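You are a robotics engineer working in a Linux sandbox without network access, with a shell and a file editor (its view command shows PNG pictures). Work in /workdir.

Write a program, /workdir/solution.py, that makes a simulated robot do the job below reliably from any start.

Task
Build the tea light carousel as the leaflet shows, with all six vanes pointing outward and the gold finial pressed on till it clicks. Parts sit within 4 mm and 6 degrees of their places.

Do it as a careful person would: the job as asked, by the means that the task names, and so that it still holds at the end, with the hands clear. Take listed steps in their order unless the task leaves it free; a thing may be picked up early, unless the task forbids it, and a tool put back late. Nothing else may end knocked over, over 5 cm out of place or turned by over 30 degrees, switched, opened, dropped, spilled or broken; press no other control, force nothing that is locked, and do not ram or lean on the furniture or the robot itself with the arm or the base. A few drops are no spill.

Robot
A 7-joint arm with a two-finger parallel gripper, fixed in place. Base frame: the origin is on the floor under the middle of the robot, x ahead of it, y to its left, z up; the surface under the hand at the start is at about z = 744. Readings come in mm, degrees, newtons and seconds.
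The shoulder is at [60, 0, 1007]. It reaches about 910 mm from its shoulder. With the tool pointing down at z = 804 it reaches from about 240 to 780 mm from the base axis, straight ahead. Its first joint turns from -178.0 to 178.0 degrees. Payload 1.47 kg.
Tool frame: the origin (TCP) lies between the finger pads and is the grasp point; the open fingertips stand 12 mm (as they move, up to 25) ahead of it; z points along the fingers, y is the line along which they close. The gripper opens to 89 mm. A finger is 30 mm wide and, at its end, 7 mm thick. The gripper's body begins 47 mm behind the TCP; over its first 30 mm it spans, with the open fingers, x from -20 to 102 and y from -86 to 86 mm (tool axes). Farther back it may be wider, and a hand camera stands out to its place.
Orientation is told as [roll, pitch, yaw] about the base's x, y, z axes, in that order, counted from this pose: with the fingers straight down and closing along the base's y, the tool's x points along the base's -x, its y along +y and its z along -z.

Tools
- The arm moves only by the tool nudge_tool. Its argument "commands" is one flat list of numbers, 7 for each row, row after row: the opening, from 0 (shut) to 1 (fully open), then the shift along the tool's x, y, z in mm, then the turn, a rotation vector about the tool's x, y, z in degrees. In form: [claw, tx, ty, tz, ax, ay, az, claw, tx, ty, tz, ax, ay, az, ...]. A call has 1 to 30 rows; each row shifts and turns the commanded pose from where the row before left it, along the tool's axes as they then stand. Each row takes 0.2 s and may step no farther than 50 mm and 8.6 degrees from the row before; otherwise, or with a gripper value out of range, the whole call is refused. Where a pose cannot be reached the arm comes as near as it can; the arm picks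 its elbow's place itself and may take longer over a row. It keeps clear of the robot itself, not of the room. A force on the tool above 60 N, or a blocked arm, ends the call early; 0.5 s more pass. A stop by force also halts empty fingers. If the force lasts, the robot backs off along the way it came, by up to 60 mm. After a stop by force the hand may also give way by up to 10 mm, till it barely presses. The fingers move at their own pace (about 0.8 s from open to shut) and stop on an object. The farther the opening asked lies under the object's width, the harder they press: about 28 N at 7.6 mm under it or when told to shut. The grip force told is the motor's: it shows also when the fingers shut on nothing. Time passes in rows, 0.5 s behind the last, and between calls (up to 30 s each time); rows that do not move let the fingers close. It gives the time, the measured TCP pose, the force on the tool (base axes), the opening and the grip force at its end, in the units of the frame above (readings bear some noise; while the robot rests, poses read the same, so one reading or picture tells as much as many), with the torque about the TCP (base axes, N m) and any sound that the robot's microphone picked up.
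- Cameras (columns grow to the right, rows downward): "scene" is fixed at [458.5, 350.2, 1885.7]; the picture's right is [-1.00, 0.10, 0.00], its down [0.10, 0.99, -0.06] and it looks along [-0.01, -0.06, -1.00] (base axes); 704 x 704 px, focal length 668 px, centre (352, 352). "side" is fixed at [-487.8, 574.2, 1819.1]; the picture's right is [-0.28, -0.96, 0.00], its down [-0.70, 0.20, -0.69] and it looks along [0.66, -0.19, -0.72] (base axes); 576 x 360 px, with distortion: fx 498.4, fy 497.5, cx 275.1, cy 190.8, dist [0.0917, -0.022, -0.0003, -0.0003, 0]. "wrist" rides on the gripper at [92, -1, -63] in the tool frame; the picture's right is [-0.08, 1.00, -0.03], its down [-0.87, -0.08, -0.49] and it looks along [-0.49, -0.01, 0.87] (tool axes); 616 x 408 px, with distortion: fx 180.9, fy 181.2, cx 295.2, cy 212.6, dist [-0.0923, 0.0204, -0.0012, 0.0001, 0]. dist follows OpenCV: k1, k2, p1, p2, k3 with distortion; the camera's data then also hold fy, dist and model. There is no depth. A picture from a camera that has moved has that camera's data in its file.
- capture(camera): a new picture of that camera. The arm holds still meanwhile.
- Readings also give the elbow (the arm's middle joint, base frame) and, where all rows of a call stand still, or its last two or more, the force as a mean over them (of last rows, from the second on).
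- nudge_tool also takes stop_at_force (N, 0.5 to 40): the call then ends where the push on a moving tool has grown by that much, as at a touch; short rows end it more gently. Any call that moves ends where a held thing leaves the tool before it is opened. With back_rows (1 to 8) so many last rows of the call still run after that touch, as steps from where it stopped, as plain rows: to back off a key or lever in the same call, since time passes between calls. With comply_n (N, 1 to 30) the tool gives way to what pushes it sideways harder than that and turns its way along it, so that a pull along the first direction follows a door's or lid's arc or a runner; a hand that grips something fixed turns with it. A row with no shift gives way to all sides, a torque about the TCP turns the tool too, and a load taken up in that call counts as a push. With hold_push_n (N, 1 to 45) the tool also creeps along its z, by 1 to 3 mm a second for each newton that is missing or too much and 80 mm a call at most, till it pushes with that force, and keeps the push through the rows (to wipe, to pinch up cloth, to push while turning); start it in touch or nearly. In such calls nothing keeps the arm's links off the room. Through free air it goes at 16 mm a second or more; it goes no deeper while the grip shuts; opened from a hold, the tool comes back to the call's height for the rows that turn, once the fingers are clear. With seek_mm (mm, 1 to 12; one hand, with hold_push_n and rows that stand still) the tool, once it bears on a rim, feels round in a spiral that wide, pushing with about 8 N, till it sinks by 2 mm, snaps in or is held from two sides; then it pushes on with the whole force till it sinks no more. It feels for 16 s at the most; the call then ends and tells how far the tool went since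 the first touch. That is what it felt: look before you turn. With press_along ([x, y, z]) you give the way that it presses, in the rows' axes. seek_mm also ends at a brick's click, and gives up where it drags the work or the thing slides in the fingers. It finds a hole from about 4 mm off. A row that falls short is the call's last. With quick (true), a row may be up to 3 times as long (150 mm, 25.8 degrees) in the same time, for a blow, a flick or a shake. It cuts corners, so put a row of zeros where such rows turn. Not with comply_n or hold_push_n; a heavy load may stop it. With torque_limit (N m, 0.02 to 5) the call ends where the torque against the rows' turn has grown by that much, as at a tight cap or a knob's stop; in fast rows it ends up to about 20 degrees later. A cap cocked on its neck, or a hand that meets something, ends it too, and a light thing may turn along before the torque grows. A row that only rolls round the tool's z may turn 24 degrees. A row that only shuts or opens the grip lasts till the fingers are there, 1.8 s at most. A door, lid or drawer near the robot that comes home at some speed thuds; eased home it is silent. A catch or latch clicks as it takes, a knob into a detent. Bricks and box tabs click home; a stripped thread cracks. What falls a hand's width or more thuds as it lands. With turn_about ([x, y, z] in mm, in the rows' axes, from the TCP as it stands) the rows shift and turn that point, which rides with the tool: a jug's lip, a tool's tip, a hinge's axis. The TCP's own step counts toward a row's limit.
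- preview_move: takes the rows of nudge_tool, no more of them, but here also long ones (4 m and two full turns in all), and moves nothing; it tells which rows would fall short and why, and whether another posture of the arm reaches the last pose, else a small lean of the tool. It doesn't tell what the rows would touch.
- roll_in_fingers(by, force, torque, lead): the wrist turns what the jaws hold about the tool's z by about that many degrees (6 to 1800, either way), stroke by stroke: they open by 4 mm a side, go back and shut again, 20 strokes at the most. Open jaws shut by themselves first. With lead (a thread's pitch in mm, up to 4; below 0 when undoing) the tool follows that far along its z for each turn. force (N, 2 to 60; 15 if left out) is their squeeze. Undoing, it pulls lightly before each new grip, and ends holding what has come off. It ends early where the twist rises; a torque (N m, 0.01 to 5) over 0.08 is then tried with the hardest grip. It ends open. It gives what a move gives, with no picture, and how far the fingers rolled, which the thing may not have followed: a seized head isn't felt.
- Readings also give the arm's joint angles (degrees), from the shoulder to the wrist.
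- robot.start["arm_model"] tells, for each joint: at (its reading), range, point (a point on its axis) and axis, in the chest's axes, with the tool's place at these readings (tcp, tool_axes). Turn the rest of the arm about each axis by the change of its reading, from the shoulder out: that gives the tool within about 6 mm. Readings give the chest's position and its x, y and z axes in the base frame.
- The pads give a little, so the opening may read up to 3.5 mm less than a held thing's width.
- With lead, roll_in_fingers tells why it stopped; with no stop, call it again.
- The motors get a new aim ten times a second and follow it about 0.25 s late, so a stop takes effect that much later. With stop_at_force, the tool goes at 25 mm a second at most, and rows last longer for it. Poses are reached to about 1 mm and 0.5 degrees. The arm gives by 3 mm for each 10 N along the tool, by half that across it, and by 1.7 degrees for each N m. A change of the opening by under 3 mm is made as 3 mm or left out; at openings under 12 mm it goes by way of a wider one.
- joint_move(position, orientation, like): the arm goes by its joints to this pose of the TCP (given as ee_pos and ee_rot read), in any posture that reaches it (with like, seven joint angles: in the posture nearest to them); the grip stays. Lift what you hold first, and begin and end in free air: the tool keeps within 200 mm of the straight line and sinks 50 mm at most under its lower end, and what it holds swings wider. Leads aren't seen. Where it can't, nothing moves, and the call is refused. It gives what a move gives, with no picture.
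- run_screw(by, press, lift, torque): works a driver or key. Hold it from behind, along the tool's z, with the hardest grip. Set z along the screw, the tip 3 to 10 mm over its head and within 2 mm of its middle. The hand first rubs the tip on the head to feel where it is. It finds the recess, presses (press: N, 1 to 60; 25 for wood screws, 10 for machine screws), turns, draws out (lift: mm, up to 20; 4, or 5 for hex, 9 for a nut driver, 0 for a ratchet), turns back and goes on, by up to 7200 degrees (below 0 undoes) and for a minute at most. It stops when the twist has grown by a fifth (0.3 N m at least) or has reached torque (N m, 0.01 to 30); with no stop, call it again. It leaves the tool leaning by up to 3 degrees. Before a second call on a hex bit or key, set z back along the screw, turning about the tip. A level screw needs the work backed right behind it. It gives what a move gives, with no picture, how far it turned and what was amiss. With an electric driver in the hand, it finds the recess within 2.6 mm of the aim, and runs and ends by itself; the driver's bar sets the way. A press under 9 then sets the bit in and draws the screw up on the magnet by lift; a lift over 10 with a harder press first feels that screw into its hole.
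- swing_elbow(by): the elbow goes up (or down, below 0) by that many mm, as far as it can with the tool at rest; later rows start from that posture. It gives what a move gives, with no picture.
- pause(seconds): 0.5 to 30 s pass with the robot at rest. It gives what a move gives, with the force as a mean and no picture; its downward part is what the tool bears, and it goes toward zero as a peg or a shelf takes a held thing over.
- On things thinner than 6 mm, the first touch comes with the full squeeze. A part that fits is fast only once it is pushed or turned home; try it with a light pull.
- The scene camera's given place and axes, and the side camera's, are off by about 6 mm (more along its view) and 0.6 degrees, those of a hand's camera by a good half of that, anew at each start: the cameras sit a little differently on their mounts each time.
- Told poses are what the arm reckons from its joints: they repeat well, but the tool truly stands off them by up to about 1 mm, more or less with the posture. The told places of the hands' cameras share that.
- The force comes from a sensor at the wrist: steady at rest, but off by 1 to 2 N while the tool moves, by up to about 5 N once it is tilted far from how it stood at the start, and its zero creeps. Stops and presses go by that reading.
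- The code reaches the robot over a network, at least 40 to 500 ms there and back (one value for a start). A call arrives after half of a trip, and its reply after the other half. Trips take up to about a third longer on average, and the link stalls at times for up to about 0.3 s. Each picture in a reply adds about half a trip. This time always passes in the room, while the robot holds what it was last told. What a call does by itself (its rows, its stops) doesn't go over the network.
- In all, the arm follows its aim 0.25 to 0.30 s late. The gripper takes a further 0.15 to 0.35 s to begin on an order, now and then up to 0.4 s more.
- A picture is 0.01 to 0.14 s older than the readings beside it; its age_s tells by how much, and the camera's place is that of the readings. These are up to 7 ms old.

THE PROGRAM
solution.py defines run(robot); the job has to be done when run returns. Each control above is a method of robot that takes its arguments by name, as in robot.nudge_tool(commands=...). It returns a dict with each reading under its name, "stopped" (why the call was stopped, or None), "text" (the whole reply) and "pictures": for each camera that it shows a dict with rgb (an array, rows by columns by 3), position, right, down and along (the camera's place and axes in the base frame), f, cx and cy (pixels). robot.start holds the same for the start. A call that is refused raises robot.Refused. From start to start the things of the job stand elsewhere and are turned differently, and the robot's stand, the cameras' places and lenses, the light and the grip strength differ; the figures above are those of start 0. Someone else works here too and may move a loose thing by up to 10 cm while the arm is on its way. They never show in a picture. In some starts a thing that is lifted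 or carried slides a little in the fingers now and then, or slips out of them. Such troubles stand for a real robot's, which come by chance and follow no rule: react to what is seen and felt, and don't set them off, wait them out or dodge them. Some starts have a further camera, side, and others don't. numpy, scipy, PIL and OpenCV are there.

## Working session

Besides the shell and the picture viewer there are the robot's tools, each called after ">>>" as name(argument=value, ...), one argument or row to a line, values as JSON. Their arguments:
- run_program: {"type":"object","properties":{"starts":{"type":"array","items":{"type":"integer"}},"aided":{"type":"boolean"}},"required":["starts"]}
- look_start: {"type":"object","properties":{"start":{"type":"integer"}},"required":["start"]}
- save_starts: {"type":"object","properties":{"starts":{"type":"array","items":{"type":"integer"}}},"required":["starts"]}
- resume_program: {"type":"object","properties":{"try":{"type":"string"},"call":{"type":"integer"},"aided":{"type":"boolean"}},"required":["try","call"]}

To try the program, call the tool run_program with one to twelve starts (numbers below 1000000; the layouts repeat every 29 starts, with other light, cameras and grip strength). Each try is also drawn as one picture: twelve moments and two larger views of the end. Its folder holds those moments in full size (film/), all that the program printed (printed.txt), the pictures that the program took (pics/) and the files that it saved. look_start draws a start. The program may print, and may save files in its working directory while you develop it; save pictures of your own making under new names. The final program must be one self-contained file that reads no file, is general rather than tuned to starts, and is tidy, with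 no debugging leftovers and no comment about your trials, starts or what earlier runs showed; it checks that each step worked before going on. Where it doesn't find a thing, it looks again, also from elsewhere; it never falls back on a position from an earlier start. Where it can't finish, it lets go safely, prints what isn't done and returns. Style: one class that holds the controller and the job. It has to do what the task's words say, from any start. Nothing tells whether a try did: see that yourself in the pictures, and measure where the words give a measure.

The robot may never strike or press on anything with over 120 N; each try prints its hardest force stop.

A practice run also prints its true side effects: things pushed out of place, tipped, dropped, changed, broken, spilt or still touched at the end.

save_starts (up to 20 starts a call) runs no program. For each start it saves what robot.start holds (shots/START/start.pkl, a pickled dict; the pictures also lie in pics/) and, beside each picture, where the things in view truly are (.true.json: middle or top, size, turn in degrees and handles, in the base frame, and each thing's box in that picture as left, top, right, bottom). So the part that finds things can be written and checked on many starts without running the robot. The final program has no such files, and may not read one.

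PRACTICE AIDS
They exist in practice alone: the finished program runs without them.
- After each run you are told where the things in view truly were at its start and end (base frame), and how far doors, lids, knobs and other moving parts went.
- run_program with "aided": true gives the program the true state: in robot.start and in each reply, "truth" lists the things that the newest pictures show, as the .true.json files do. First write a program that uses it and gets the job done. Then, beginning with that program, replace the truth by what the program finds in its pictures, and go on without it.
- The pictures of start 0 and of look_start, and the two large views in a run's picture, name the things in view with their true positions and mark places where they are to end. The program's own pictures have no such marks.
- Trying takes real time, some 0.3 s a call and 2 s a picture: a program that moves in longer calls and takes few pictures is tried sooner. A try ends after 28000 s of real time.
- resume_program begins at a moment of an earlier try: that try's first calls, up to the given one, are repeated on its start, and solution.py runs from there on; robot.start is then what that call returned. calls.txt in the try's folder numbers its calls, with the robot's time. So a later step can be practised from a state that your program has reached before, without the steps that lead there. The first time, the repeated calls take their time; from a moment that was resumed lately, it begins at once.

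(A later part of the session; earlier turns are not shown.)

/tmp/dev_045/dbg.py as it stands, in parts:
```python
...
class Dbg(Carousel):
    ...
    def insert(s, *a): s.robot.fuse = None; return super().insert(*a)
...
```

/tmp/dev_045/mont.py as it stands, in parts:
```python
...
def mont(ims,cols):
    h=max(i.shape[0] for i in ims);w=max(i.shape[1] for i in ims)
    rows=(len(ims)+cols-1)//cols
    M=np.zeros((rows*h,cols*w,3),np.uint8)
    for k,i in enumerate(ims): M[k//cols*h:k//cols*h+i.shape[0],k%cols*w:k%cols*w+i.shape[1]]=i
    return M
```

>>> run_program(
  starts=[153,154,155,156,157,158,159,160,161,162,163,164],
)

```text
start 153: the program ran to its end; ended at 1161 s after 659 calls; force stops 0; side effects: none; picture: runs/046_start153/film.png
truly, at the start (base frame, mm): carousel base middle [424.0, 284.0, 756.0], turned -33.0 degrees; tea light middle [671.0, 124.0, 739.0], turned -40.0 degrees; tea light middle [638.0, -99.0, 739.0], turned -155.0 degrees; tea light middle [439.0, 23.0, 739.0], turned 180.0 degrees; tea light middle [519.0, 125.0, 739.0], turned -12.0 degrees; carousel spindle middle [587.0, 186.0, 838.0], turned -78.0 degrees; turntable middle [206.0, 383.0, 745.0], turned -137.0 degrees; fir tree middle [684.0, 4.0, 760.0], turned -141.0 degrees; fir tree middle [657.0, 242.0, 760.0], turned 151.0 degrees; fir tree middle [501.0, 70.0, 760.0], turned -110.0 degrees; fir tree middle [645.0, 318.0, 760.0], turned -124.0 degrees; vane hub middle [155.0, 566.0, 739.0], turned 112.0 degrees; wooden vane middle [213.0, 761.0, 738.0], turned -16.0 degrees; wooden vane middle [361.0, 610.0, 739.0], turned -142.0 degrees; wooden vane middle [85.0, 485.0, 738.0], turned -98.0 degrees; wooden vane middle [53.0, 697.0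, 738.0], turned -54.0 degrees
truly, at the end (base frame, mm): carousel base middle [425.0, 284.0, 756.0], turned -33.0 degrees; tea light middle [342.0, 268.0, 759.0], turned 4.0 degrees; tea light middle [441.0, 202.0, 759.0], turned 136.0 degrees; tea light middle [507.0, 301.0, 759.0], turned -149.0 degrees; tea light middle [408.0, 367.0, 759.0], turned -3.0 degrees; carousel spindle middle [425.0, 285.0, 852.0], turned -111.0 degrees; turntable middle [425.0, 285.0, 804.0], turned 86.0 degrees; fir tree middle [427.0, 319.0, 825.0], turned 20.0 degrees; fir tree middle [423.0, 250.0, 825.0], turned -49.0 degrees; fir tree middle [460.0, 282.0, 825.0], turned -70.0 degrees; fir tree middle [391.0, 287.0, 825.0], turned 125.0 degrees; vane hub middle [425.0, 285.0, 932.0], turned -17.0 degrees; wooden vane middle [475.0, 330.0, 940.0], turned 43.0 degrees; wooden vane middle [489.0, 265.0, 940.0], turned -17.0 degrees; wooden vane middle [376.0, 239.0, 940.0], turned -137.0 degrees; wooden vane middle [440.0, 220.0, 940.0], turned -77.0 degrees

start 154: the program ran to its end; ended at 1497 s after 796 calls; force stops 0; side effects: carousel spindle on the floor; carousel turntable on the floor; carousel hub on the floor; carousel vane4 on the floor; picture: runs/046_start154/film.png
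truly, at the start (base frame, mm): carousel base middle [532.0, -116.0, 754.0], turned 75.0 degrees; tea light middle [350.0, -168.0, 739.0], turned 33.0 degrees; tea light middle [327.0, -385.0, 739.0], turned -79.0 degrees; tea light middle [586.0, -527.0, 739.0], turned -110.0 degrees; tea light middle [600.0, -256.0, 739.0], turned -118.0 degrees; carousel spindle middle [470.0, -274.0, 833.0], turned -49.0 degrees; turntable middle [354.0, -70.0, 744.0], turned -17.0 degrees; fir tree middle [543.0, -371.0, 758.0], turned -162.0 degrees; fir tree middle [332.0, -297.0, 758.0], turned -116.0 degrees; fir tree middle [564.0, -418.0, 758.0], turned 113.0 degrees; fir tree middle [757.0, -440.0, 758.0], turned -64.0 degrees; vane hub middle [299.0, 158.0, 739.0], turned 101.0 degrees; wooden vane middle [524.0, 381.0, 738.0], turned -115.0 degrees; wooden vane middle [368.0, 388.0, 738.0], turned 108.0 degrees; wooden vane middle [362.0, 209.0, 738.0], turned 167.0 degrees; wooden vane middle [602.0, 161.0, 738.0], turned 43.0 degrees
truly, at the end (base frame, mm): carousel base middle [532.0, -116.0, 754.0], turned 75.0 degrees; tea light middle [571.0, -185.0, 757.0], turned 34.0 degrees; tea light middle [492.0, -46.0, 757.0], turned 9.0 degrees; tea light middle [463.0, -156.0, 757.0], turned 157.0 degrees; tea light middle [602.0, -76.0, 757.0], turned -61.0 degrees; carousel spindle middle [445.0, -222.0, 0.0], turned 100.0 degrees; turntable middle [25.0, -349.0, 4.0], turned -71.0 degrees; fir tree middle [367.0, -356.0, 740.0], turned -39.0 degrees; fir tree middle [325.0, -229.0, 740.0], turned 7.0 degrees; fir tree middle [367.0, -283.0, 739.0], turned 10.0 degrees; fir tree middle [416.0, -282.0, 740.0], turned 29.0 degrees; vane hub middle [-364.0,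 -514.0, -1.0], turned 124.0 degrees; wooden vane middle [635.0, 58.0, 738.0], turned 0.0 degrees; wooden vane middle [337.0, 289.0, 738.0], turned -135.0 degrees; wooden vane middle [319.0, -415.0, 738.0], turned 165.0 degrees; wooden vane middle [581.0, 253.0, 738.0], turned 60.0 degrees
vane (6 to go): the arm did not get through (out of reach).
vane (6 to go): the hub is not where it was.
vane (6 to go): the hub is not where it was.
vane (6 to go): the hub is not where it was.
vane (6 to go): a vane is not where it was seen.
vane (6 to go): the hub is not where it was.
vane (6 to go): the hub is not where it was.
vane (6 to go): the hub is not where it was.
vane (6 to go): the hub is not where it was.
vane (6 to go): the hub is not where it was.
vane (6 to go): a vane is not where it was seen.
vane (6 to go): the hub is not where it was.
vane (6 to go): the hub is not where it was.
Not done: vane (6 to go) and the steps after it.

start 155: the program ran to its end; ended at 1185 s after 650 calls; force stops 0; side effects: none; picture: runs/046_start155/film.png
truly, at the start (base frame, mm): carousel base middle [447.0, 351.0, 763.0], turned 141.0 degrees; tea light middle [484.0, 153.0, 747.0], turned -49.0 degrees; tea light middle [572.0, 151.0, 747.0], turned -118.0 degrees; tea light middle [385.0, 185.0, 747.0], turned -5.0 degrees; tea light middle [520.0, 195.0, 747.0], turned -85.0 degrees; carousel spindle middle [615.0, 228.0, 841.0], turned 4.0 degrees; turntable middle [120.0, 383.0, 753.0], turned 42.0 degrees; fir tree middle [446.0, 26.0, 767.0], turned 164.0 degrees; fir tree middle [657.0, 31.0, 767.0], turned 1.0 degrees; fir tree middle [633.0, 132.0, 767.0], turned -174.0 degrees; fir tree middle [531.0, 56.0, 767.0], turned 6.0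 degrees; vane hub middle [265.0, 251.0, 747.0], turned 162.0 degrees; wooden vane middle [156.0, 750.0, 746.0], turned -168.0 degrees; wooden vane middle [88.0, 609.0, 746.0], turned -45.0 degrees; wooden vane middle [268.0, 630.0, 765.0], turned 51.0 degrees; wooden vane middle [-48.0, 493.0, 746.0], turned 109.0 degrees
truly, at the end (base frame, mm): carousel base middle [447.0, 351.0, 763.0], turned 141.0 degrees; tea light middle [456.0, 273.0, 766.0], turned -52.0 degrees; tea light middle [368.0, 343.0, 766.0], turned -51.0 degrees; tea light middle [439.0, 430.0, 766.0], turned 18.0 degrees; tea light middle [526.0, 360.0, 766.0], turned -97.0 degrees; carousel spindle middle [447.0, 351.0, 854.0], turned -21.0 degrees; turntable middle [447.0, 352.0, 808.0], turned -9.0 degrees; fir tree middle [452.0, 383.0, 828.0], turned -106.0 degrees; fir tree middle [442.0, 320.0, 828.0], turned 142.0 degrees; fir tree middle [415.0, 356.0, 828.0], turned 44.0 degrees; fir tree middle [479.0, 347.0, 828.0], turned -89.0 degrees; vane hub middle [447.0, 351.0, 929.0], turned -159.0 degrees; wooden vane middle [506.0, 374.0, 936.0], turned 21.0 degrees; wooden vane middle [437.0, 289.0, 936.0], turned -99.0 degrees; wooden vane middle [398.0, 390.0, 936.0], turned 141.0 degrees; wooden vane middle [388.0, 328.0, 936.0], turned -159.0 degrees

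start 156: the program ran to its end; ended at 1196 s after 674 calls; force stops 0; side effects: none; picture: runs/046_start156/film.png
truly, at the start (base frame, mm): carousel base middle [469.0, -152.0, 758.0], turned 5.0 degrees; tea light middle [314.0, -263.0, 742.0], turned 178.0 degrees; tea light middle [415.0, -377.0, 742.0], turned -108.0 degrees; tea light middle [522.0, -462.0, 742.0], turned 15.0 degrees; tea light middle [392.0, -302.0, 742.0], turned -74.0 degrees; carousel spindle middle [563.0, -336.0, 839.0], turned 158.0 degrees; turntable middle [350.0, 40.0, 747.0], turned 56.0 degrees; fir tree middle [619.0, -496.0, 762.0], turned 14.0 degrees; fir tree middle [309.0, -413.0, 762.0], turned -131.0 degrees; fir tree middle [349.0, -366.0, 762.0], turned 81.0 degrees; fir tree middle [640.0, -444.0, 762.0], turned -109.0 degrees; vane hub middle [324.0, 218.0, 742.0], turned 149.0 degrees; wooden vane middle [642.0, 264.0, 741.0], turned -20.0 degrees; wooden vane middle [348.0, 358.0, 741.0], turned 69.0 degrees; wooden vane middle [731.0, 176.0, 741.0], turned -23.0 degrees; wooden vane middle [540.0, 143.0, 760.0], turned -15.0 degrees
truly, at the end (base frame, mm): carousel base middle [469.0, -152.0, 758.0], turned 5.0 degrees; tea light middle [523.0, -90.0, 761.0], turned -175.0 degrees; tea light middle [416.0, -216.0, 761.0], turned -55.0 degrees; tea light middle [406.0, -100.0, 761.0], turned -43.0 degrees; tea light middle [533.0, -206.0, 761.0], turned -27.0 degrees; carousel spindle middle [469.0, -152.0, 853.0], turned -142.0 degrees; turntable middle [470.0, -152.0, 806.0], turned -73.0 degrees; fir tree middle [438.0, -162.0, 826.0], turned 30.0 degrees; fir tree middle [480.0, -184.0, 826.0], turned 141.0 degrees;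 fir tree middle [502.0, -143.0, 826.0], turned 83.0 degrees; fir tree middle [460.0, -120.0, 826.0], turned -77.0 degrees; vane hub middle [470.0, -152.0, 931.0], turned -40.0 degrees; wooden vane middle [532.0, -129.0, 939.0], turned 20.0 degrees; wooden vane middle [459.0, -217.0, 939.0], turned -100.0 degrees; wooden vane middle [481.0, -87.0, 939.0], turned 81.0 degrees; wooden vane middle [408.0, -175.0, 940.0], turned -160.0 degrees

start 157: the program ran to its end; ended at 1272 s after 674 calls; force stops 0; side effects: none; picture: runs/046_start157/film.png
truly, at the start (base frame, mm): carousel base middle [497.0, -88.0, 764.0], turned 69.0 degrees; tea light middle [509.0, -431.0, 748.0], turned -102.0 degrees; tea light middle [460.0, -411.0, 748.0], turned -38.0 degrees; tea light middle [281.0, -229.0, 748.0], turned 42.0 degrees; tea light middle [416.0, 157.0, 748.0], turned 145.0 degrees; carousel spindle middle [489.0, -324.0, 846.0], turned -138.0 degrees; turntable middle [337.0, 102.0, 754.0], turned -179.0 degrees; fir tree middle [281.0, -443.0, 768.0], turned -65.0 degrees; fir tree middle [305.0, -396.0, 768.0], turned 37.0 degrees; fir tree middle [330.0, -286.0, 768.0], turned -166.0 degrees; fir tree middle [491.0, -254.0, 768.0], turned 174.0 degrees; vane hub middle [379.0, -593.0, 748.0], turned 153.0 degrees; wooden vane middle [583.0, 341.0, 747.0], turned 168.0 degrees; wooden vane middle [693.0, 77.0, 747.0], turned -40.0 degrees; wooden vane middle [354.0, 269.0, 747.0], turned 27.0 degrees; wooden vane middle [409.0, 364.0, 747.0], turned 149.0 degrees
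truly, at the end (base frame, mm): carousel base middle [497.0, -88.0, 764.0], turned 69.0 degrees; tea light middle [422.0, -122.0, 767.0], turned -89.0 degrees; tea light middle [464.0, -13.0, 767.0], turned 3.0 degrees; tea light middle [573.0, -54.0, 767.0], turned 127.0 degrees; tea light middle [531.0, -163.0, 767.0], turned 141.0 degrees; carousel spindle middle [497.0, -88.0, 860.0], turned -138.0 degrees; turntable middle [498.0, -88.0, 812.0], turned -139.0 degrees; fir tree middle [475.0, -63.0, 833.0], turned -158.0 degrees; fir tree middle [472.0, -110.0, 833.0], turned -147.0 degrees; fir tree middle [523.0, -66.0, 833.0], turned -64.0 degrees; fir tree middle [520.0, -114.0, 833.0], turned 112.0 degrees; vane hub middle [498.0, -88.0, 938.0], turned -91.0 degrees; wooden vane middle [499.0, -22.0, 946.0], turned 89.0 degrees; wooden vane middle [496.0, -154.0, 947.0], turned -91.0 degrees; wooden vane middle [441.0, -53.0, 946.0], turned 149.0 degrees; wooden vane middle [440.0, -119.0, 947.0], turned -151.0 degrees

start 158: the program ran to its end; ended at 1484 s after 747 calls; force stops 0; side effects: none; picture: runs/046_start158/film.png
truly, at the start (base frame, mm): carousel base middle [531.0, 353.0, 771.0], turned 45.0 degrees; tea light middle [764.0, -89.0, 755.0], turned 42.0 degrees; tea light middle [253.0, 456.0, 755.0], turned 97.0 degrees; tea light middle [706.0, 36.0, 755.0], turned 146.0 degrees; tea light middle [439.0, 182.0, 755.0], turned 135.0 degrees; carousel spindle middle [704.0, 235.0, 853.0], turned -100.0 degrees; turntable middle [279.0, 296.0, 760.0], turned 24.0 degrees; fir tree middle [476.0, 141.0, 775.0], turned -19.0 degrees; fir tree middle [656.0, 120.0, 775.0], turned -34.0 degrees; fir tree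 middle [650.0, 171.0, 775.0], turned 54.0 degrees; fir tree middle [832.0, 286.0, 775.0], turned 23.0 degrees; vane hub middle [571.0, 73.0, 755.0], turned 140.0 degrees; wooden vane middle [177.0, 713.0, 754.0], turned 33.0 degrees; wooden vane middle [464.0, 526.0, 754.0], turned -85.0 degrees; wooden vane middle [334.0, 632.0, 754.0], turned 158.0 degrees; wooden vane middle [183.0, 394.0, 754.0], turned -49.0 degrees
truly, at the end (base frame, mm): carousel base middle [531.0, 353.0, 771.0], turned 45.0 degrees; tea light middle [447.0, 353.0, 774.0], turned 70.0 degrees; tea light middle [530.0, 437.0, 774.0], turned 177.0 degrees; tea light middle [530.0, 269.0, 774.0], turned 84.0 degrees; tea light middle [614.0, 353.0, 774.0], turned -162.0 degrees; carousel spindle middle [530.0, 353.0, 867.0], turned -112.0 degrees; turntable middle [530.0, 352.0, 819.0], turned 76.0 degrees; fir tree middle [563.0, 344.0, 840.0], turned -168.0 degrees; fir tree middle [538.0, 385.0, 840.0], turned 133.0 degrees; fir tree middle [497.0, 360.0, 840.0], turned -67.0 degrees; fir tree middle [523.0, 319.0, 840.0], turned 126.0 degrees; vane hub middle [530.0, 353.0, 946.0], turned -89.0 degrees; wooden vane middle [530.0, 419.0, 954.0], turned 91.0 degrees; wooden vane middle [588.0, 320.0, 954.0], turned -29.0 degrees; wooden vane middle [587.0, 386.0, 954.0], turned 31.0 degrees; wooden vane middle [531.0, 286.0, 954.0], turned -89.0 degrees
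vane (1 to go): the vane left the fingers.
vane (1 to go): the vane left the fingers.

start 159: the program ran to its end; ended at 1088 s after 628 calls; force stops 0; side effects: none; picture: runs/046_start159/film.png
truly, at the start (base frame, mm): carousel base middle [557.0, 184.0, 768.0], turned -54.0 degrees; tea light middle [251.0, 200.0, 751.0], turned 91.0 degrees; tea light middle [541.0, -197.0, 751.0], turned 144.0 degrees; tea light middle [702.0, -10.0, 751.0], turned 43.0 degrees; tea light middle [731.0, -59.0, 751.0], turned 0.0 degrees; carousel spindle middle [612.0, -47.0, 847.0], turned -31.0 degrees; turntable middle [348.0, 173.0, 757.0], turned -134.0 degrees; fir tree middle [609.0, -236.0, 771.0], turned -131.0 degrees; fir tree middle [669.0, -127.0, 771.0], turned 58.0 degrees; fir tree middle [653.0, 62.0, 771.0], turned 104.0 degrees; fir tree middle [819.0, -191.0, 771.0], turned 77.0 degrees; vane hub middle [513.0, -103.0, 751.0], turned 64.0 degrees; wooden vane middle [487.0, 463.0, 751.0], turned -55.0 degrees; wooden vane middle [418.0, 624.0, 751.0], turned -179.0 degrees; wooden vane middle [226.0, 339.0, 751.0], turned 126.0 degrees; wooden vane middle [417.0, 386.0, 769.0], turned 31.0 degrees
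truly, at the end (base frame, mm): carousel base middle [557.0, 184.0, 768.0], turned -54.0 degrees; tea light middle [638.0, 171.0, 771.0], turned 144.0 degrees; tea light middle [570.0, 264.0, 771.0], turned -177.0 degrees; tea light middle [545.0, 103.0, 771.0], turned -48.0 degrees; tea light middle [477.0, 196.0, 771.0], turned 115.0 degrees; carousel spindle middle [558.0, 184.0, 861.0], turned -48.0 degrees; turntable middle [558.0, 184.0, 814.0], turned -115.0 degrees; fir tree middle [572.0, 213.0, 834.0], turned 26.0 degrees; fir tree middle [543.0, 154.0, 835.0], turned -120.0 degrees; fir tree middle [588.0, 169.0, 834.0], turned 124.0 degrees; fir tree middle [528.0, 197.0, 835.0], turned 39.0 degrees; vane hub middle [558.0, 184.0, 938.0], turned -25.0 degrees; wooden vane middle [505.0, 147.0, 946.0], turned -145.0 degrees; wooden vane middle [563.0, 119.0, 945.0], turned -85.0 degrees; wooden vane middle [552.0, 248.0, 946.0], turned 95.0 degrees; wooden vane middle [500.0, 211.0, 946.0], turned 155.0 degrees

start 160: the program ran to its end; ended at 1286 s after 666 calls; force stops 0; side effects: none; picture: runs/046_start160/film.png
truly, at the start (base frame, mm): carousel base middle [458.0, -161.0, 768.0], turned -96.0 degrees; tea light middle [517.0, -406.0, 752.0], turned 47.0 degrees; tea light middle [363.0, -484.0, 752.0], turned -179.0 degrees; tea light middle [264.0, -476.0, 752.0], turned -151.0 degrees; tea light middle [288.0, -598.0, 752.0], turned -44.0 degrees; carousel spindle middle [439.0, -361.0, 847.0], turned -127.0 degrees; turntable middle [396.0, 82.0, 757.0], turned -85.0 degrees; fir tree middle [617.0, -240.0, 771.0], turned 105.0 degrees; fir tree middle [368.0, -551.0, 771.0], turned -172.0 degrees;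 fir tree middle [271.0, -531.0, 771.0], turned 98.0 degrees; fir tree middle [412.0, -416.0, 771.0], turned -30.0 degrees; vane hub middle [268.0, -378.0, 752.0], turned 160.0 degrees; wooden vane middle [641.0, 188.0, 770.0], turned -22.0 degrees; wooden vane middle [643.0, 289.0, 751.0], turned 148.0 degrees; wooden vane middle [603.0, 94.0, 770.0], turned -22.0 degrees; wooden vane middle [648.0, -44.0, 751.0], turned 91.0 degrees
truly, at the end (base frame, mm): carousel base middle [458.0, -161.0, 768.0], turned -96.0 degrees; tea light middle [395.0, -211.0, 771.0], turned 26.0 degrees; tea light middle [521.0, -110.0, 771.0], turned -157.0 degrees; tea light middle [508.0, -224.0, 771.0], turned -129.0 degrees; tea light middle [407.0, -98.0, 771.0], turned 24.0 degrees; carousel spindle middle [458.0, -161.0, 860.0], turned 152.0 degrees; turntable middle [458.0, -161.0, 814.0], turned -157.0 degrees; fir tree middle [489.0, -149.0, 834.0], turned 68.0 degrees; fir tree middle [428.0, -174.0, 834.0], turned -15.0 degrees; fir tree middle [446.0, -131.0, 834.0], turned -48.0 degrees; fir tree middle [471.0, -192.0, 834.0], turned 31.0 degrees; vane hub middle [459.0, -162.0, 937.0], turned -55.0 degrees; wooden vane middle [432.0, -220.0, 945.0], turned -115.0 degrees; wooden vane middle [523.0, -156.0, 944.0], turned 5.0 degrees; wooden vane middle [496.0, -214.0, 944.0], turned -55.0 degrees; wooden vane middle [422.0, -109.0, 945.0], turned 125.0 degrees
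turntable (1 to go): the turntable left the fingers.

start 161: the program ran to its end; ended at 1062 s after 626 calls; force stops 0; side effects: none; picture: runs/046_start161/film.png
truly, at the start (base frame, mm): carousel base middle [419.0, 192.0, 768.0], turned -96.0 degrees; tea light middle [549.0, -286.0, 752.0], turned -97.0 degrees; tea light middle [538.0, -92.0, 752.0], turned 157.0 degrees; tea light middle [235.0, 260.0, 752.0], turned -47.0 degrees; tea light middle [603.0, 146.0, 752.0], turned 152.0 degrees; carousel spindle middle [499.0, 47.0, 848.0], turned 163.0 degrees; turntable middle [245.0, 377.0, 758.0], turned 176.0 degrees; fir tree middle [339.0, -72.0, 772.0], turned 169.0 degrees; fir tree middle [760.0, -137.0, 772.0], turned -174.0 degrees; fir tree middle [276.0, -2.0, 772.0], turned -50.0 degrees; fir tree middle [458.0, -224.0, 772.0], turned -46.0 degrees; vane hub middle [471.0, -103.0, 752.0], turned -51.0 degrees; wooden vane middle [664.0, 472.0, 751.0], turned -28.0 degrees; wooden vane middle [523.0, 579.0, 751.0], turned 75.0 degrees; wooden vane middle [340.0, 713.0, 751.0], turned 109.0 degrees; wooden vane middle [446.0, 439.0, 770.0], turned 7.0 degrees
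truly, at the end (base frame, mm): carousel base middle [419.0, 192.0, 768.0], turned -96.0 degrees; tea light middle [356.0, 141.0, 771.0], turned -31.0 degrees; tea light middle [470.0, 130.0, 771.0], turned 106.0 degrees; tea light middle [481.0, 244.0, 771.0], turned -114.0 degrees; tea light middle [367.0, 256.0, 771.0], turned 176.0 degrees; carousel spindle middle [419.0, 192.0, 861.0], turned 95.0 degrees; turntable middle [419.0, 193.0, 815.0], turned 152.0 degrees; fir tree middle [448.0, 176.0, 835.0], turned 80.0 degrees; fir tree middle [404.0, 163.0, 835.0], turned -155.0 degrees; fir tree middle [435.0, 222.0, 835.0], turned -21.0 degrees; fir tree middle [390.0, 209.0, 835.0], turned 123.0 degrees; vane hub middle [420.0, 192.0, 938.0], turned 98.0 degrees; wooden vane middle [369.0, 152.0, 947.0], turned -142.0 degrees; wooden vane middle [429.0, 128.0, 946.0], turned -82.0 degrees; wooden vane middle [471.0, 232.0, 946.0], turned 38.0 degrees; wooden vane middle [480.0, 168.0, 946.0], turned -22.0 degrees

start 162: the program ran to its end; ended at 1252 s after 644 calls; force stops 0; side effects: none; picture: runs/046_start162/film.png
truly, at the start (base frame, mm): carousel base middle [439.0, -73.0, 762.0], turned -97.0 degrees; tea light middle [240.0, -82.0, 745.0], turned 89.0 degrees; tea light middle [226.0, -180.0, 745.0], turned 36.0 degrees; tea light middle [277.0, -3.0, 745.0], turned -98.0 degrees; tea light middle [576.0, -396.0, 745.0], turned -5.0 degrees; carousel spindle middle [358.0, -231.0, 846.0], turned -70.0 degrees; turntable middle [379.0, 138.0, 751.0], turned -115.0 degrees; fir tree middle [234.0, -407.0, 767.0], turned -148.0 degrees; fir tree middle [590.0, -304.0, 767.0], turned -147.0 degrees; fir tree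 middle [428.0, -484.0, 767.0], turned -66.0 degrees; fir tree middle [460.0, -349.0, 767.0], turned 20.0 degrees; vane hub middle [281.0, 272.0, 745.0], turned 160.0 degrees; wooden vane middle [658.0, 308.0, 744.0], turned 121.0 degrees; wooden vane middle [628.0, 104.0, 744.0], turned 83.0 degrees; wooden vane middle [502.0, 421.0, 744.0], turned -43.0 degrees; wooden vane middle [362.0, 300.0, 744.0], turned 93.0 degrees
truly, at the end (base frame, mm): carousel base middle [439.0, -73.0, 762.0], turned -97.0 degrees; tea light middle [507.0, -21.0, 765.0], turned 98.0 degrees; tea light middle [372.0, -125.0, 765.0], turned 103.0 degrees; tea light middle [491.0, -141.0, 765.0], turned 179.0 degrees; tea light middle [388.0, -5.0, 765.0], turned 24.0 degrees; carousel spindle middle [439.0, -73.0, 860.0], turned -120.0 degrees; turntable middle [439.0, -73.0, 812.0], turned 37.0 degrees; fir tree middle [460.0, -101.0, 833.0], turned -137.0 degrees; fir tree middle [418.0, -45.0, 833.0], turned -89.0 degrees; fir tree middle [467.0, -52.0, 833.0], turned -67.0 degrees; fir tree middle [411.0, -94.0, 833.0], turned -32.0 degrees; vane hub middle [439.0, -73.0, 941.0], turned 51.0 degrees; wooden vane middle [506.0, -84.0, 949.0], turned -9.0 degrees; wooden vane middle [482.0, -21.0, 950.0], turned 51.0 degrees; wooden vane middle [463.0, -137.0, 949.0], turned -69.0 degrees; wooden vane middle [372.0, -63.0, 949.0], turned 171.0 degrees
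vane (1 to go): there is no room to seat the vane as it is held.

start 163: the program ran to its end; ended at 1361 s after 718 calls; force stops 0; side effects: none; picture: runs/046_start163/film.png
truly, at the start (base frame, mm): carousel base middle [489.0, 231.0, 766.0], turned -33.0 degrees; tea light middle [726.0, 209.0, 750.0], turned 1.0 degrees; tea light middle [512.0, -21.0, 750.0], turned 60.0 degrees; tea light middle [607.0, 116.0, 750.0], turned 153.0 degrees; tea light middle [359.0, 137.0, 750.0], turned -78.0 degrees; carousel spindle middle [669.0, 19.0, 844.0], turned -156.0 degrees; turntable middle [298.0, 270.0, 756.0], turned 144.0 degrees; fir tree middle [599.0, -23.0, 770.0], turned -57.0 degrees; fir tree middle [707.0, -99.0, 770.0], turned 45.0 degrees; fir tree middle [711.0, -50.0, 770.0], turned 19.0 degrees; fir tree middle [811.0, 1.0, 770.0], turned 138.0 degrees; vane hub middle [667.0, -229.0, 750.0], turned 52.0 degrees; wooden vane middle [263.0, 609.0, 750.0], turned 58.0 degrees; wooden vane middle [426.0, 654.0, 750.0], turned 141.0 degrees; wooden vane middle [661.0, 332.0, 750.0], turned -73.0 degrees; wooden vane middle [424.0, 481.0, 768.0], turned 47.0 degrees
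truly, at the end (base frame, mm): carousel base middle [537.0, 267.0, 766.0], turned -33.0 degrees; tea light middle [460.0, 251.0, 769.0], turned -31.0 degrees; tea light middle [520.0, 345.0, 769.0], turned 0.0 degrees; tea light middle [615.0, 285.0, 769.0], turned -149.0 degrees; tea light middle [554.0, 190.0, 769.0], turned -41.0 degrees; carousel spindle middle [538.0, 268.0, 857.0], turned -101.0 degrees; turntable middle [537.0, 268.0, 812.0], turned -18.0 degrees; fir tree middle [548.0, 299.0, 831.0], turned 107.0 degrees; fir tree middle [507.0, 278.0, 832.0], turned -48.0 degrees; fir tree middle [569.0, 258.0, 831.0], turned 89.0 degrees; fir tree middle [528.0, 237.0, 832.0], turned 167.0 degrees; vane hub middle [538.0, 269.0, 932.0], turned 148.0 degrees; wooden vane middle [592.0, 235.0, 940.0], turned -32.0 degrees; wooden vane middle [485.0, 303.0, 940.0], turned 148.0 degrees; wooden vane middle [483.0, 240.0, 941.0], turned -152.0 degrees; wooden vane middle [541.0, 332.0, 939.0], turned 88.0 degrees
tea light (4 to go): the base is not where it was.

start 164: the program ran to its end; ended at 1318 s after 661 calls; force stops 0; side effects: none; picture: runs/046_start164/film.png
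truly, at the start (base frame, mm): carousel base middle [393.0, 145.0, 772.0], turned 48.0 degrees; tea light middle [357.0, -167.0, 756.0], turned -28.0 degrees; tea light middle [506.0, -188.0, 756.0], turned 107.0 degrees; tea light middle [678.0, -107.0, 756.0], turned -96.0 degrees; tea light middle [358.0, 657.0, 756.0], turned 77.0 degrees; carousel spindle middle [586.0, -41.0, 852.0], turned 111.0 degrees; turntable middle [329.0, 337.0, 762.0], turned -52.0 degrees; fir tree middle [485.0, -123.0, 776.0], turned 3.0 degrees; fir tree middle [741.0, -110.0, 776.0], turned -153.0 degrees; fir tree middle [516.0, -9.0, 776.0], turned -22.0 degrees; fir tree middle [664.0, 119.0, 776.0], turned 146.0 degrees; vane hub middle [340.0, -65.0, 756.0], turned -90.0 degrees; wooden vane middle [262.0, 533.0, 755.0], turned 58.0 degrees; wooden vane middle [542.0, 652.0, 755.0], turned 83.0 degrees; wooden vane middle [282.0, 427.0, 755.0], turned 178.0 degrees; wooden vane middle [660.0, 487.0, 755.0], turned -47.0 degrees
truly, at the end (base frame, mm): carousel base middle [393.0, 145.0, 772.0], turned 48.0 degrees; tea light middle [474.0, 149.0, 775.0], turned 51.0 degrees; tea light middle [389.0, 226.0, 775.0], turned 38.0 degrees; tea light middle [397.0, 64.0, 775.0], turned -61.0 degrees; tea light middle [311.0, 140.0, 775.0], turned 18.0 degrees; carousel spindle middle [393.0, 145.0, 865.0], turned 155.0 degrees; turntable middle [393.0, 145.0, 819.0], turned -121.0 degrees; fir tree middle [410.0, 174.0, 839.0], turned 62.0 degrees; fir tree middle [376.0, 116.0, 839.0], turned -34.0 degrees; fir tree middle [421.0, 128.0, 839.0], turned -9.0 degrees; fir tree middle [364.0, 162.0, 839.0], turned 9.0 degrees; vane hub middle [392.0, 145.0, 943.0], turned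 -7.0 degrees; wooden vane middle [367.0, 204.0, 950.0], turned 113.0 degrees; wooden vane middle [328.0, 153.0, 950.0], turned 173.0 degrees; wooden vane middle [418.0, 85.0, 950.0], turned -67.0 degrees; wooden vane middle [353.0, 93.0, 951.0], turned -127.0 degrees
```

```bash
cd /workdir && ls runs/046_start154/pics | grep png | sed 's/_wrist.png/w/;s/_scene.png/S/' | tr '\n' ' ' | cut -c1-1500; echo; awk '$1>=395 && $1<=470 {printf "%s %s %s; ",$1,$2,substr($4,1,5)}' runs/046_start154/calls.txt; echo; sed -n 28,198p dev/job1.py
```

```text
000S 000_side.png 000w 002S 006w 008w 011w 013w 016w 018w 021w 026S 027S 031w 035w 038w 042w 049w 051w 055w 060w 063w 068w 072w 074w 079w 085w 087w 091w 096w 099w 104w 107w 110w 114w 120w 122w 126w 130w 133w 136w 139w 141w 146w 152w 154w 157w 162w 165w 168w 171w 174w 177w 184w 186w 189w 194w 197w 199w 202w 205w 208w 217w 219w 222w 228w 231w 235w 238w 240w 243w 251w 253w 256w 261w 264w 268w 272w 274w 277w 286w 288w 291w 295w 299w 301w 304w 306w 309w 319w 321w 324w 329w 332w 338w 341w 344w 347w 355w 357w 361w 365w 368w 374w 377w 381w 383w 386w 393w 395w 398w 403w 406w 409w 412w 414w 417w 426w 428w 431w 435w 438w 450w 453w 455w 458w 467w 469w 472w 483S 486S 491w 493w 498w 501w 503w 506w 515w 517w 525S 528S 533w 535w 537w 540w 542w 545w 552w 554w 563S 565w 568w 570w 573w 580w 582w 593S 596w 599w 602S 605w 608w 610w 613w 621w 623w 632S 635w 638w 641w 643w 646w 654w 656w 666S 669w 672w 674w 677w 684w 686w 696S 700w 703w 706w 710w 713w 720w 722w 733S 736w 739w 742w 744w 747w 754w 756w 767S 769w 772w 775S 779w 782w 785w 789w 792w 800w 802w 813S 817w 820w 823w 827w 830w 838w 840w 852S 

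395 697.7 joint; 396 698.9 nudge; 397 702.4 nudge; 398 704.4 nudge; 399 706.2 nudge; 400 708.0 nudge; 401 712.9 joint; 402 715.2 joint; 403 716.8 nudge; 404 716.9 captu; 405 719.0 nudge; 406 720.5 nudge; 407 720.5 captu; 408 725.8 nudge; 409 725.9 captu; 410 728.2 nudge; 411 729.6 nudge; 412 729.7 captu; 413 732.4 nudge; 414 736.8 nudge; 415 740.6 nudge; 416 741.8 nudge; 417 745.4 nudge; 418 746.6 nudge; 419 748.5 nudge; 420 748.6 captu; 421 751.2 nudge; 422 751.3 captu; 423 754.1 nudge; 424 756.1 nudge; 425 756.2 captu; 426 760.2 nudge; 427 761.8 nudge; 428 763.4 nudge; 429 766.2 nudge; 430 773.1 nudge; 431 775.1 nudge; 432 776.7 nudge; 433 778.1 nudge; 434 780.5 nudge; 435 783.0 joint; 436 783.1 captu; 437 786.2 joint; 438 788.5 joint; 439 788.6 captu; 440 791.1 joint; 441 793.5 joint; 442 795.2 joint; 443 797.2 nudge; 444 797.3 captu; 445 800.4 joint; 446 800.5 captu; 447 804.4 nudge; 448 807.1 joint; 449 809.1 joint; 450 811.5 nudge; 451 811.6 captu; 452 813.3 nudge; 453 814.5 nudge; 454 814.6 captu; 455 818.4 nudge; 456 818.5 captu; 457 820.6 nudge; 458 822.0 nudge; 459 822.0 captu; 460 824.7 nudge; 461 828.3 nudge; 462 831.3 nudge; 463 832.5 nudge; 464 836.1 nudge; 465 837.3 nudge; 466 839.2 nudge; 467 839.3 captu; 468 841.9 nudge; 469 842.0 captu; 470 846.3 nudge; 
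        self.robot, self.arm = robot, Arm(robot.start)
        self.note(robot.start)
        self.aim, self.opening = self.tool, FULL_OPENING
        self.camera = self.tool.inv() @ View(robot.start["pictures"]["wrist"]).pose
        self.mounts = {"wrist": Pose(), "scene": Pose()}
        self.tint = View(robot.start["pictures"]["scene"]).measure_tint()
        self.scale, self.level = 0.97, 744.0
        self.kinds = make_kinds(self.scale)
        self.things, self.table = [], None
        self.held = self.in_hand = self.grasp = self.hold = None
        self.calibrated = self.clicked = self.finished = False
        self.mirages, self.failures, self.chance = [], 0, np.random.default_rng(0)

    # ---- Moving ----

    def note(self, reply):
        R = Rotation.from_euler("xyz", reply["ee_rot"], degrees=True).as_matrix() @ FINGERS_DOWN
        self.reply, self.tool = reply, Pose(reply["ee_pos"], R)
        self.joints, self.width = np.array(reply["joint angles"], float), reply["gripper_width"]
        if re.search(r"heard:.*(snap|click)", reply["text"]):
            self.clicked |= any(finial.bearer or finial is self.held for finial in self.all("finial"))

    def follow(self, path, **options):
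        """Takes the tool through poses, a row for each. Tells whether it got to the last."""
        for first in range(0, len(path), 30):
            rows = []
            for pose in path[first:first + 30]:
                step = self.aim.inv() @ pose
                rows += [np.clip(self.opening / FULL_OPENING, 0, 1), *step.p, *turn_of(step.R)]
                self.aim = pose
            try:
                self.note(self.robot.nudge_tool(commands=[float(v) for v in rows], **options))
            except self.robot.Refused as refusal:
                self.aim = self.tool
                raise Trouble(f"a move was refused ({refusal})") from refusal
            distance, angle = apart(self.aim, self.tool)
            if self.reply["stopped"] or distance > 6 or angle > 3:
                self.aim = self.tool
                return False
        return True

    def rest(self, rows=2):
        self.follow([self.aim] * rows)

    def glide(self, *waypoints, pace=45.0, exactly=True):
        """Moves through free air and comes to rest."""
        if all(max(apart(self.aim, waypoint)) < 0.05 for waypoint in waypoints):
            return
        path = [self.aim]
        for waypoint in waypoints:
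            path += between(path[-1], waypoint, pace)
        arrived, stopped = self.follow(path[1:] + path[-1:] * 2), self.reply["stopped"]
        self.check_hold()
        if stopped or exactly and not arrived:
            raise Trouble(f"the arm did not get through ({stopped or 'out of reach'})")
        self.aim = self.aim.twisted(0.4 * np.r_[self.tool.p - self.aim.p, turn_of(self.tool.R @ self.aim.R.T)])

    def feel(self, *legs, force=4.0):
        """Moves along (pose, mm per row) legs until the tool touches. Tells whether the way was free."""
        path = [self.aim]
        for pose, pace in legs:
            path += between(path[-1], pose, pace)
        free = self.follow(path[1:], stop_at_force=force)
        self.check_hold()
        return free

    def set_fingers(self, opening):
        self.opening = opening
        self.rest(1)

    def check_hold(self):
        """Notices when the held part is gone. The grip also slackens briefly in a slide, so a doubt is read again."""
        for _ in range(3):
            if not self.held or self.reply["grip_force"] > 0.9 and self.width > 0.4 * self.grasp.width:
                return
            self.rest(3)
        lost, self.held = self.held, None
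        self.things.remove(lost)
        raise Trouble(f"the {lost.name} left the fingers")

    def route(self, goal):
        """Three clear legs to a goal: up, across as low as can be, and down. From a tight spot it steps aside first."""
        (posture,), (awkward,) = self.arm.solve(goal.p, goal.R)

        def no_worse(leg):
            gap = self.least_gap(*leg[0])
            return self.is_clear(leg, min(gap - 0.5, 0.4 * gap, 5))

        for aside in (0 * UP, *(50 * toward(np.arange(0, 360, 45)))) if np.isfinite(awkward) else ():
            step = [(self.aim, self.joints), *self.straight(self.aim, self.aim.shifted(aside))]
            for height in HEIGHTS if no_worse(step) else ():
                up, down = self.rise(*step[-1], height), self.rise(goal, posture, height)
                across = self.sweep(up[-1][1], down[-1][1])
                if self.is_clear(across, 20) and no_worse(up) and no_worse(down):
                    return up, across, down
        raise Trouble("no clear way was found")

    def travel(self, goal):
        """Goes to a pose by a clear way. A load is carried gently, in rows."""
        up, across, down = self.route(goal)
        lead, rows = [pose for pose, _ in up], across[2::2]
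        length = int(np.ceil(len(rows) / np.ceil(len(rows) / 15)))
        for first in range(0, len(rows), length):
            leg = rows[first:first + length]
            by_joints = length > 4 and not self.held
            self.glide(*lead, *[pose for pose, _ in leg if not by_joints], exactly=False)
            if not self.take_posture(*leg[-1]):
                self.glide(*[pose for pose, _ in (leg if by_joints else leg[-1:])])
            lead = []
        self.glide(*[pose for pose, _ in down[-2:0:-1]], goal)

    def straight(self, start, end):
        """Tool poses and postures on a short straight way near the tool; none if it leaves the reach."""
        way = between(start, end, 12)
        postures, awkward = self.arm.solve([pose.p for pose in way], [pose.R for pose in way], self.joints)
        return list(zip(way, postures)) if np.isfinite(awkward[len(way) // 2:]).all() else []

    def take_posture(self, pose, posture):
        """Goes to a pose by the joints, unless the arm is there in about that posture. Tells whether it is there."""
        elbows = self.arm.forward([self.joints, posture])[0][:, 3]
        alike = np.linalg.norm(elbows[1] - elbows[0]) < 50 and np.abs(self.joints - posture)[3:].max() < 20
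        if not (alike and max(apart(self.tool, pose)) < 4) and self.is_clear(self.sweep(self.joints, posture), 10):
            orientation = Rotation.from_matrix(pose.R @ FINGERS_DOWN).as_euler("xyz", degrees=True)
            with suppress(self.robot.Refused):
                self.note(self.robot.joint_move(position=pose.p.tolist(), orientation=orientation.tolist(),
                                                like=posture.tolist()))
                self.aim = pose if max(apart(self.tool, pose)) < 4 and not self.reply["stopped"] else self.tool
                self.check_hold()
                if self.reply["stopped"]:
                    raise Trouble(f"the arm did not get through ({self.reply['stopped']})")
        return max(apart(self.tool, pose)) < 6

    def sweep(self, start, end):
        """An odd number of tool poses and postures while all joints turn evenly."""
        tips = self.arm.forward(np.linspace(start, end, 9))
        shift = np.linalg.norm(np.diff(tips[0][:, -1], axis=0), axis=1).max()
        angle = np.linalg.norm(turn_of(tips[2][1:] @ tips[2][:-1].transpose(0, 2, 1)), axis=1).max()
        postures = np.linspace(start, end, 2 * int(8 * max(shift / 42, angle / 7.5)) + 3)
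        points, _, axes = self.arm.forward(postures)
        return [(Pose(p, R), q) for p, R, q in zip(points[:, -1], axes, postures)]

    def rise(self, pose, posture, height):
        """Tool poses and postures on the way up to a height over the table, drawn in where the reach ends."""
        lift = max(0, self.level + height - pose.p[2])
        tops = [pose.raised(by) for by in np.linspace(0, lift, 1 + int(np.ceil(lift / 40)))]
        postures = self.arm.solve([top.p for top in tops], [top.R for top in tops], posture)[0]
        points, _, axes = self.arm.forward(postures)
        return list(zip([pose] + [Pose(p, R) for p, R in zip(points[1:, -1], axes[1:])], postures))

    # ---- Room ----

    def all(self, name):
        return [thing for thing in self.things if thing.name == name]

    def loose(self, name):
        return [thing for thing in self.all(name) if thing.bearer is None]

    def the(self, name):
        if not self.all(name):
            raise Trouble(f"the {name} was not found")
        return self.all(name)[0]

    @lru_cache(maxsize=None)
    def hand_points(self, opening):
        """Points on the gripper and its camera, each with a margin."""
        housing = self.camera([0, 0, -15])
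        surface = skin(gripper_shape(opening).solids)
        bracket = np.linspace([30, 0, -125], housing, 9)
        margins = np.clip((tip_ahead(opening) - 20 - surface[:, 2]) / 15, 0, 2.5)
        return np.vstack([surface, bracket, housing]), np.r_[margins, np.full(9, 11), 25]
```

View /workdir/runs/046_start154/film.png

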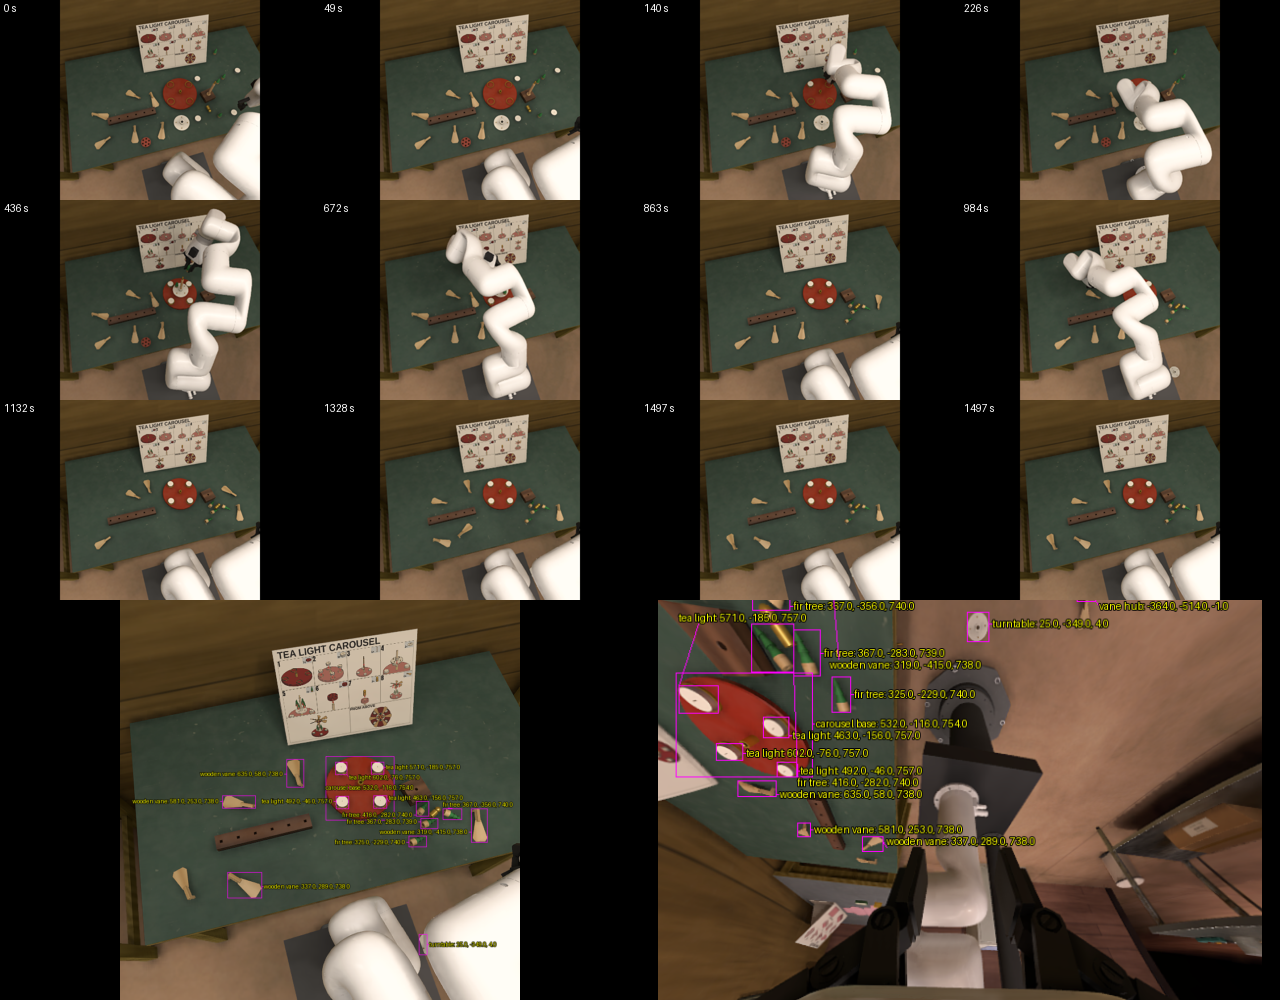

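```bash
cd /workdir && python3 - <<'E'
import glob,json,cv2,numpy as np,sys
sys.path.insert(0,'dev');from mont import mont
d='runs/046_start154'
F=sorted(glob.glob(d+'/pics/*.png'),key=lambda f:int(f.split('/')[-1].split('_')[0]))[3:]
C=[l.split() for l in open(d+'/calls.txt') if 'capture' in l]
print(len(F),len(C))
ims=[]
for f,c in zip(F,C):
    if 370<=int(c[0])<=440:
        j=json.load(open(f[:-3]+'json'));print(c[0],c[1],f.split('/')[-1],np.round(j['position']),np.round(j['along'],2))
        im=cv2.resize(cv2.imread(f),(400,265));cv2.putText(im,c[0],(3,14),0,0.5,(0,255,255));ims.append(im)
cv2.imwrite('v/a.png',mont(ims[-12:],4))
E
awk '$1>=370 && $1<=395 {printf "%s %s %s; ",$1,$2,substr($4,1,5)}' runs/046_start154/calls.txt
```

```text
214 214
370 654.9 414_wrist.png [ 433. -246.  885.] [ 0.02  0.04 -1.  ]
373 658.7 417_wrist.png [ 432. -247.  865.] [ 0.02  0.03 -1.  ]
381 675.6 426_wrist.png [666.  -6. 963.] [-0.53 -0.85 -0.04]
383 678.2 428_wrist.png [562.  54. 963.] [-0.53 -0.85 -0.05]
386 682.7 431_wrist.png [595.  -8. 926.] [-0.53 -0.85 -0.03]
390 689.5 435_wrist.png [595.  -8. 965.] [-0.53 -0.85 -0.03]
393 692.8 438_wrist.png [543.  22. 964.] [-0.53 -0.85 -0.02]
404 716.9 450_wrist.png [451.  60. 862.] [ 0.7   0.29 -0.65]
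407 720.5 453_wrist.png [462.   2. 862.] [ 0.7   0.29 -0.65]
409 725.9 455_wrist.png [461.  13. 820.] [ 0.7   0.29 -0.65]
412 729.7 458_wrist.png [459.  18. 800.] [ 0.7   0.3  -0.64]
420 748.6 467_wrist.png [ 708. -182. 1059.] [-0.63  0.1  -0.77]
422 751.3 469_wrist.png [ 670.  -61. 1058.] [-0.63  0.09 -0.77]
425 756.2 472_wrist.png [ 669. -119. 1025.] [-0.64  0.07 -0.76]
436 783.1 483_scene.png [  84.  142. 1827.] [ 0.38 -0.11 -0.92]
439 788.6 486_scene.png [  84.  142. 1827.] [ 0.38 -0.11 -0.92]
370 654.9 captu; 371 657.2 nudge; 372 658.6 nudge; 373 658.7 captu; 374 661.4 nudge; 375 665.3 nudge; 376 668.1 nudge; 377 669.3 nudge; 378 672.4 nudge; 379 673.6 nudge; 380 675.6 nudge; 381 675.6 captu; 382 678.1 nudge; 383 678.2 captu; 384 680.6 nudge; 385 682.6 nudge; 386 682.7 captu; 387 686.0 nudge; 388 687.2 nudge; 389 689.4 nudge; 390 689.5 captu; 391 691.5 nudge; 392 692.7 nudge; 393 692.8 captu; 394 696.0 nudge; 395 697.7 joint; 
```

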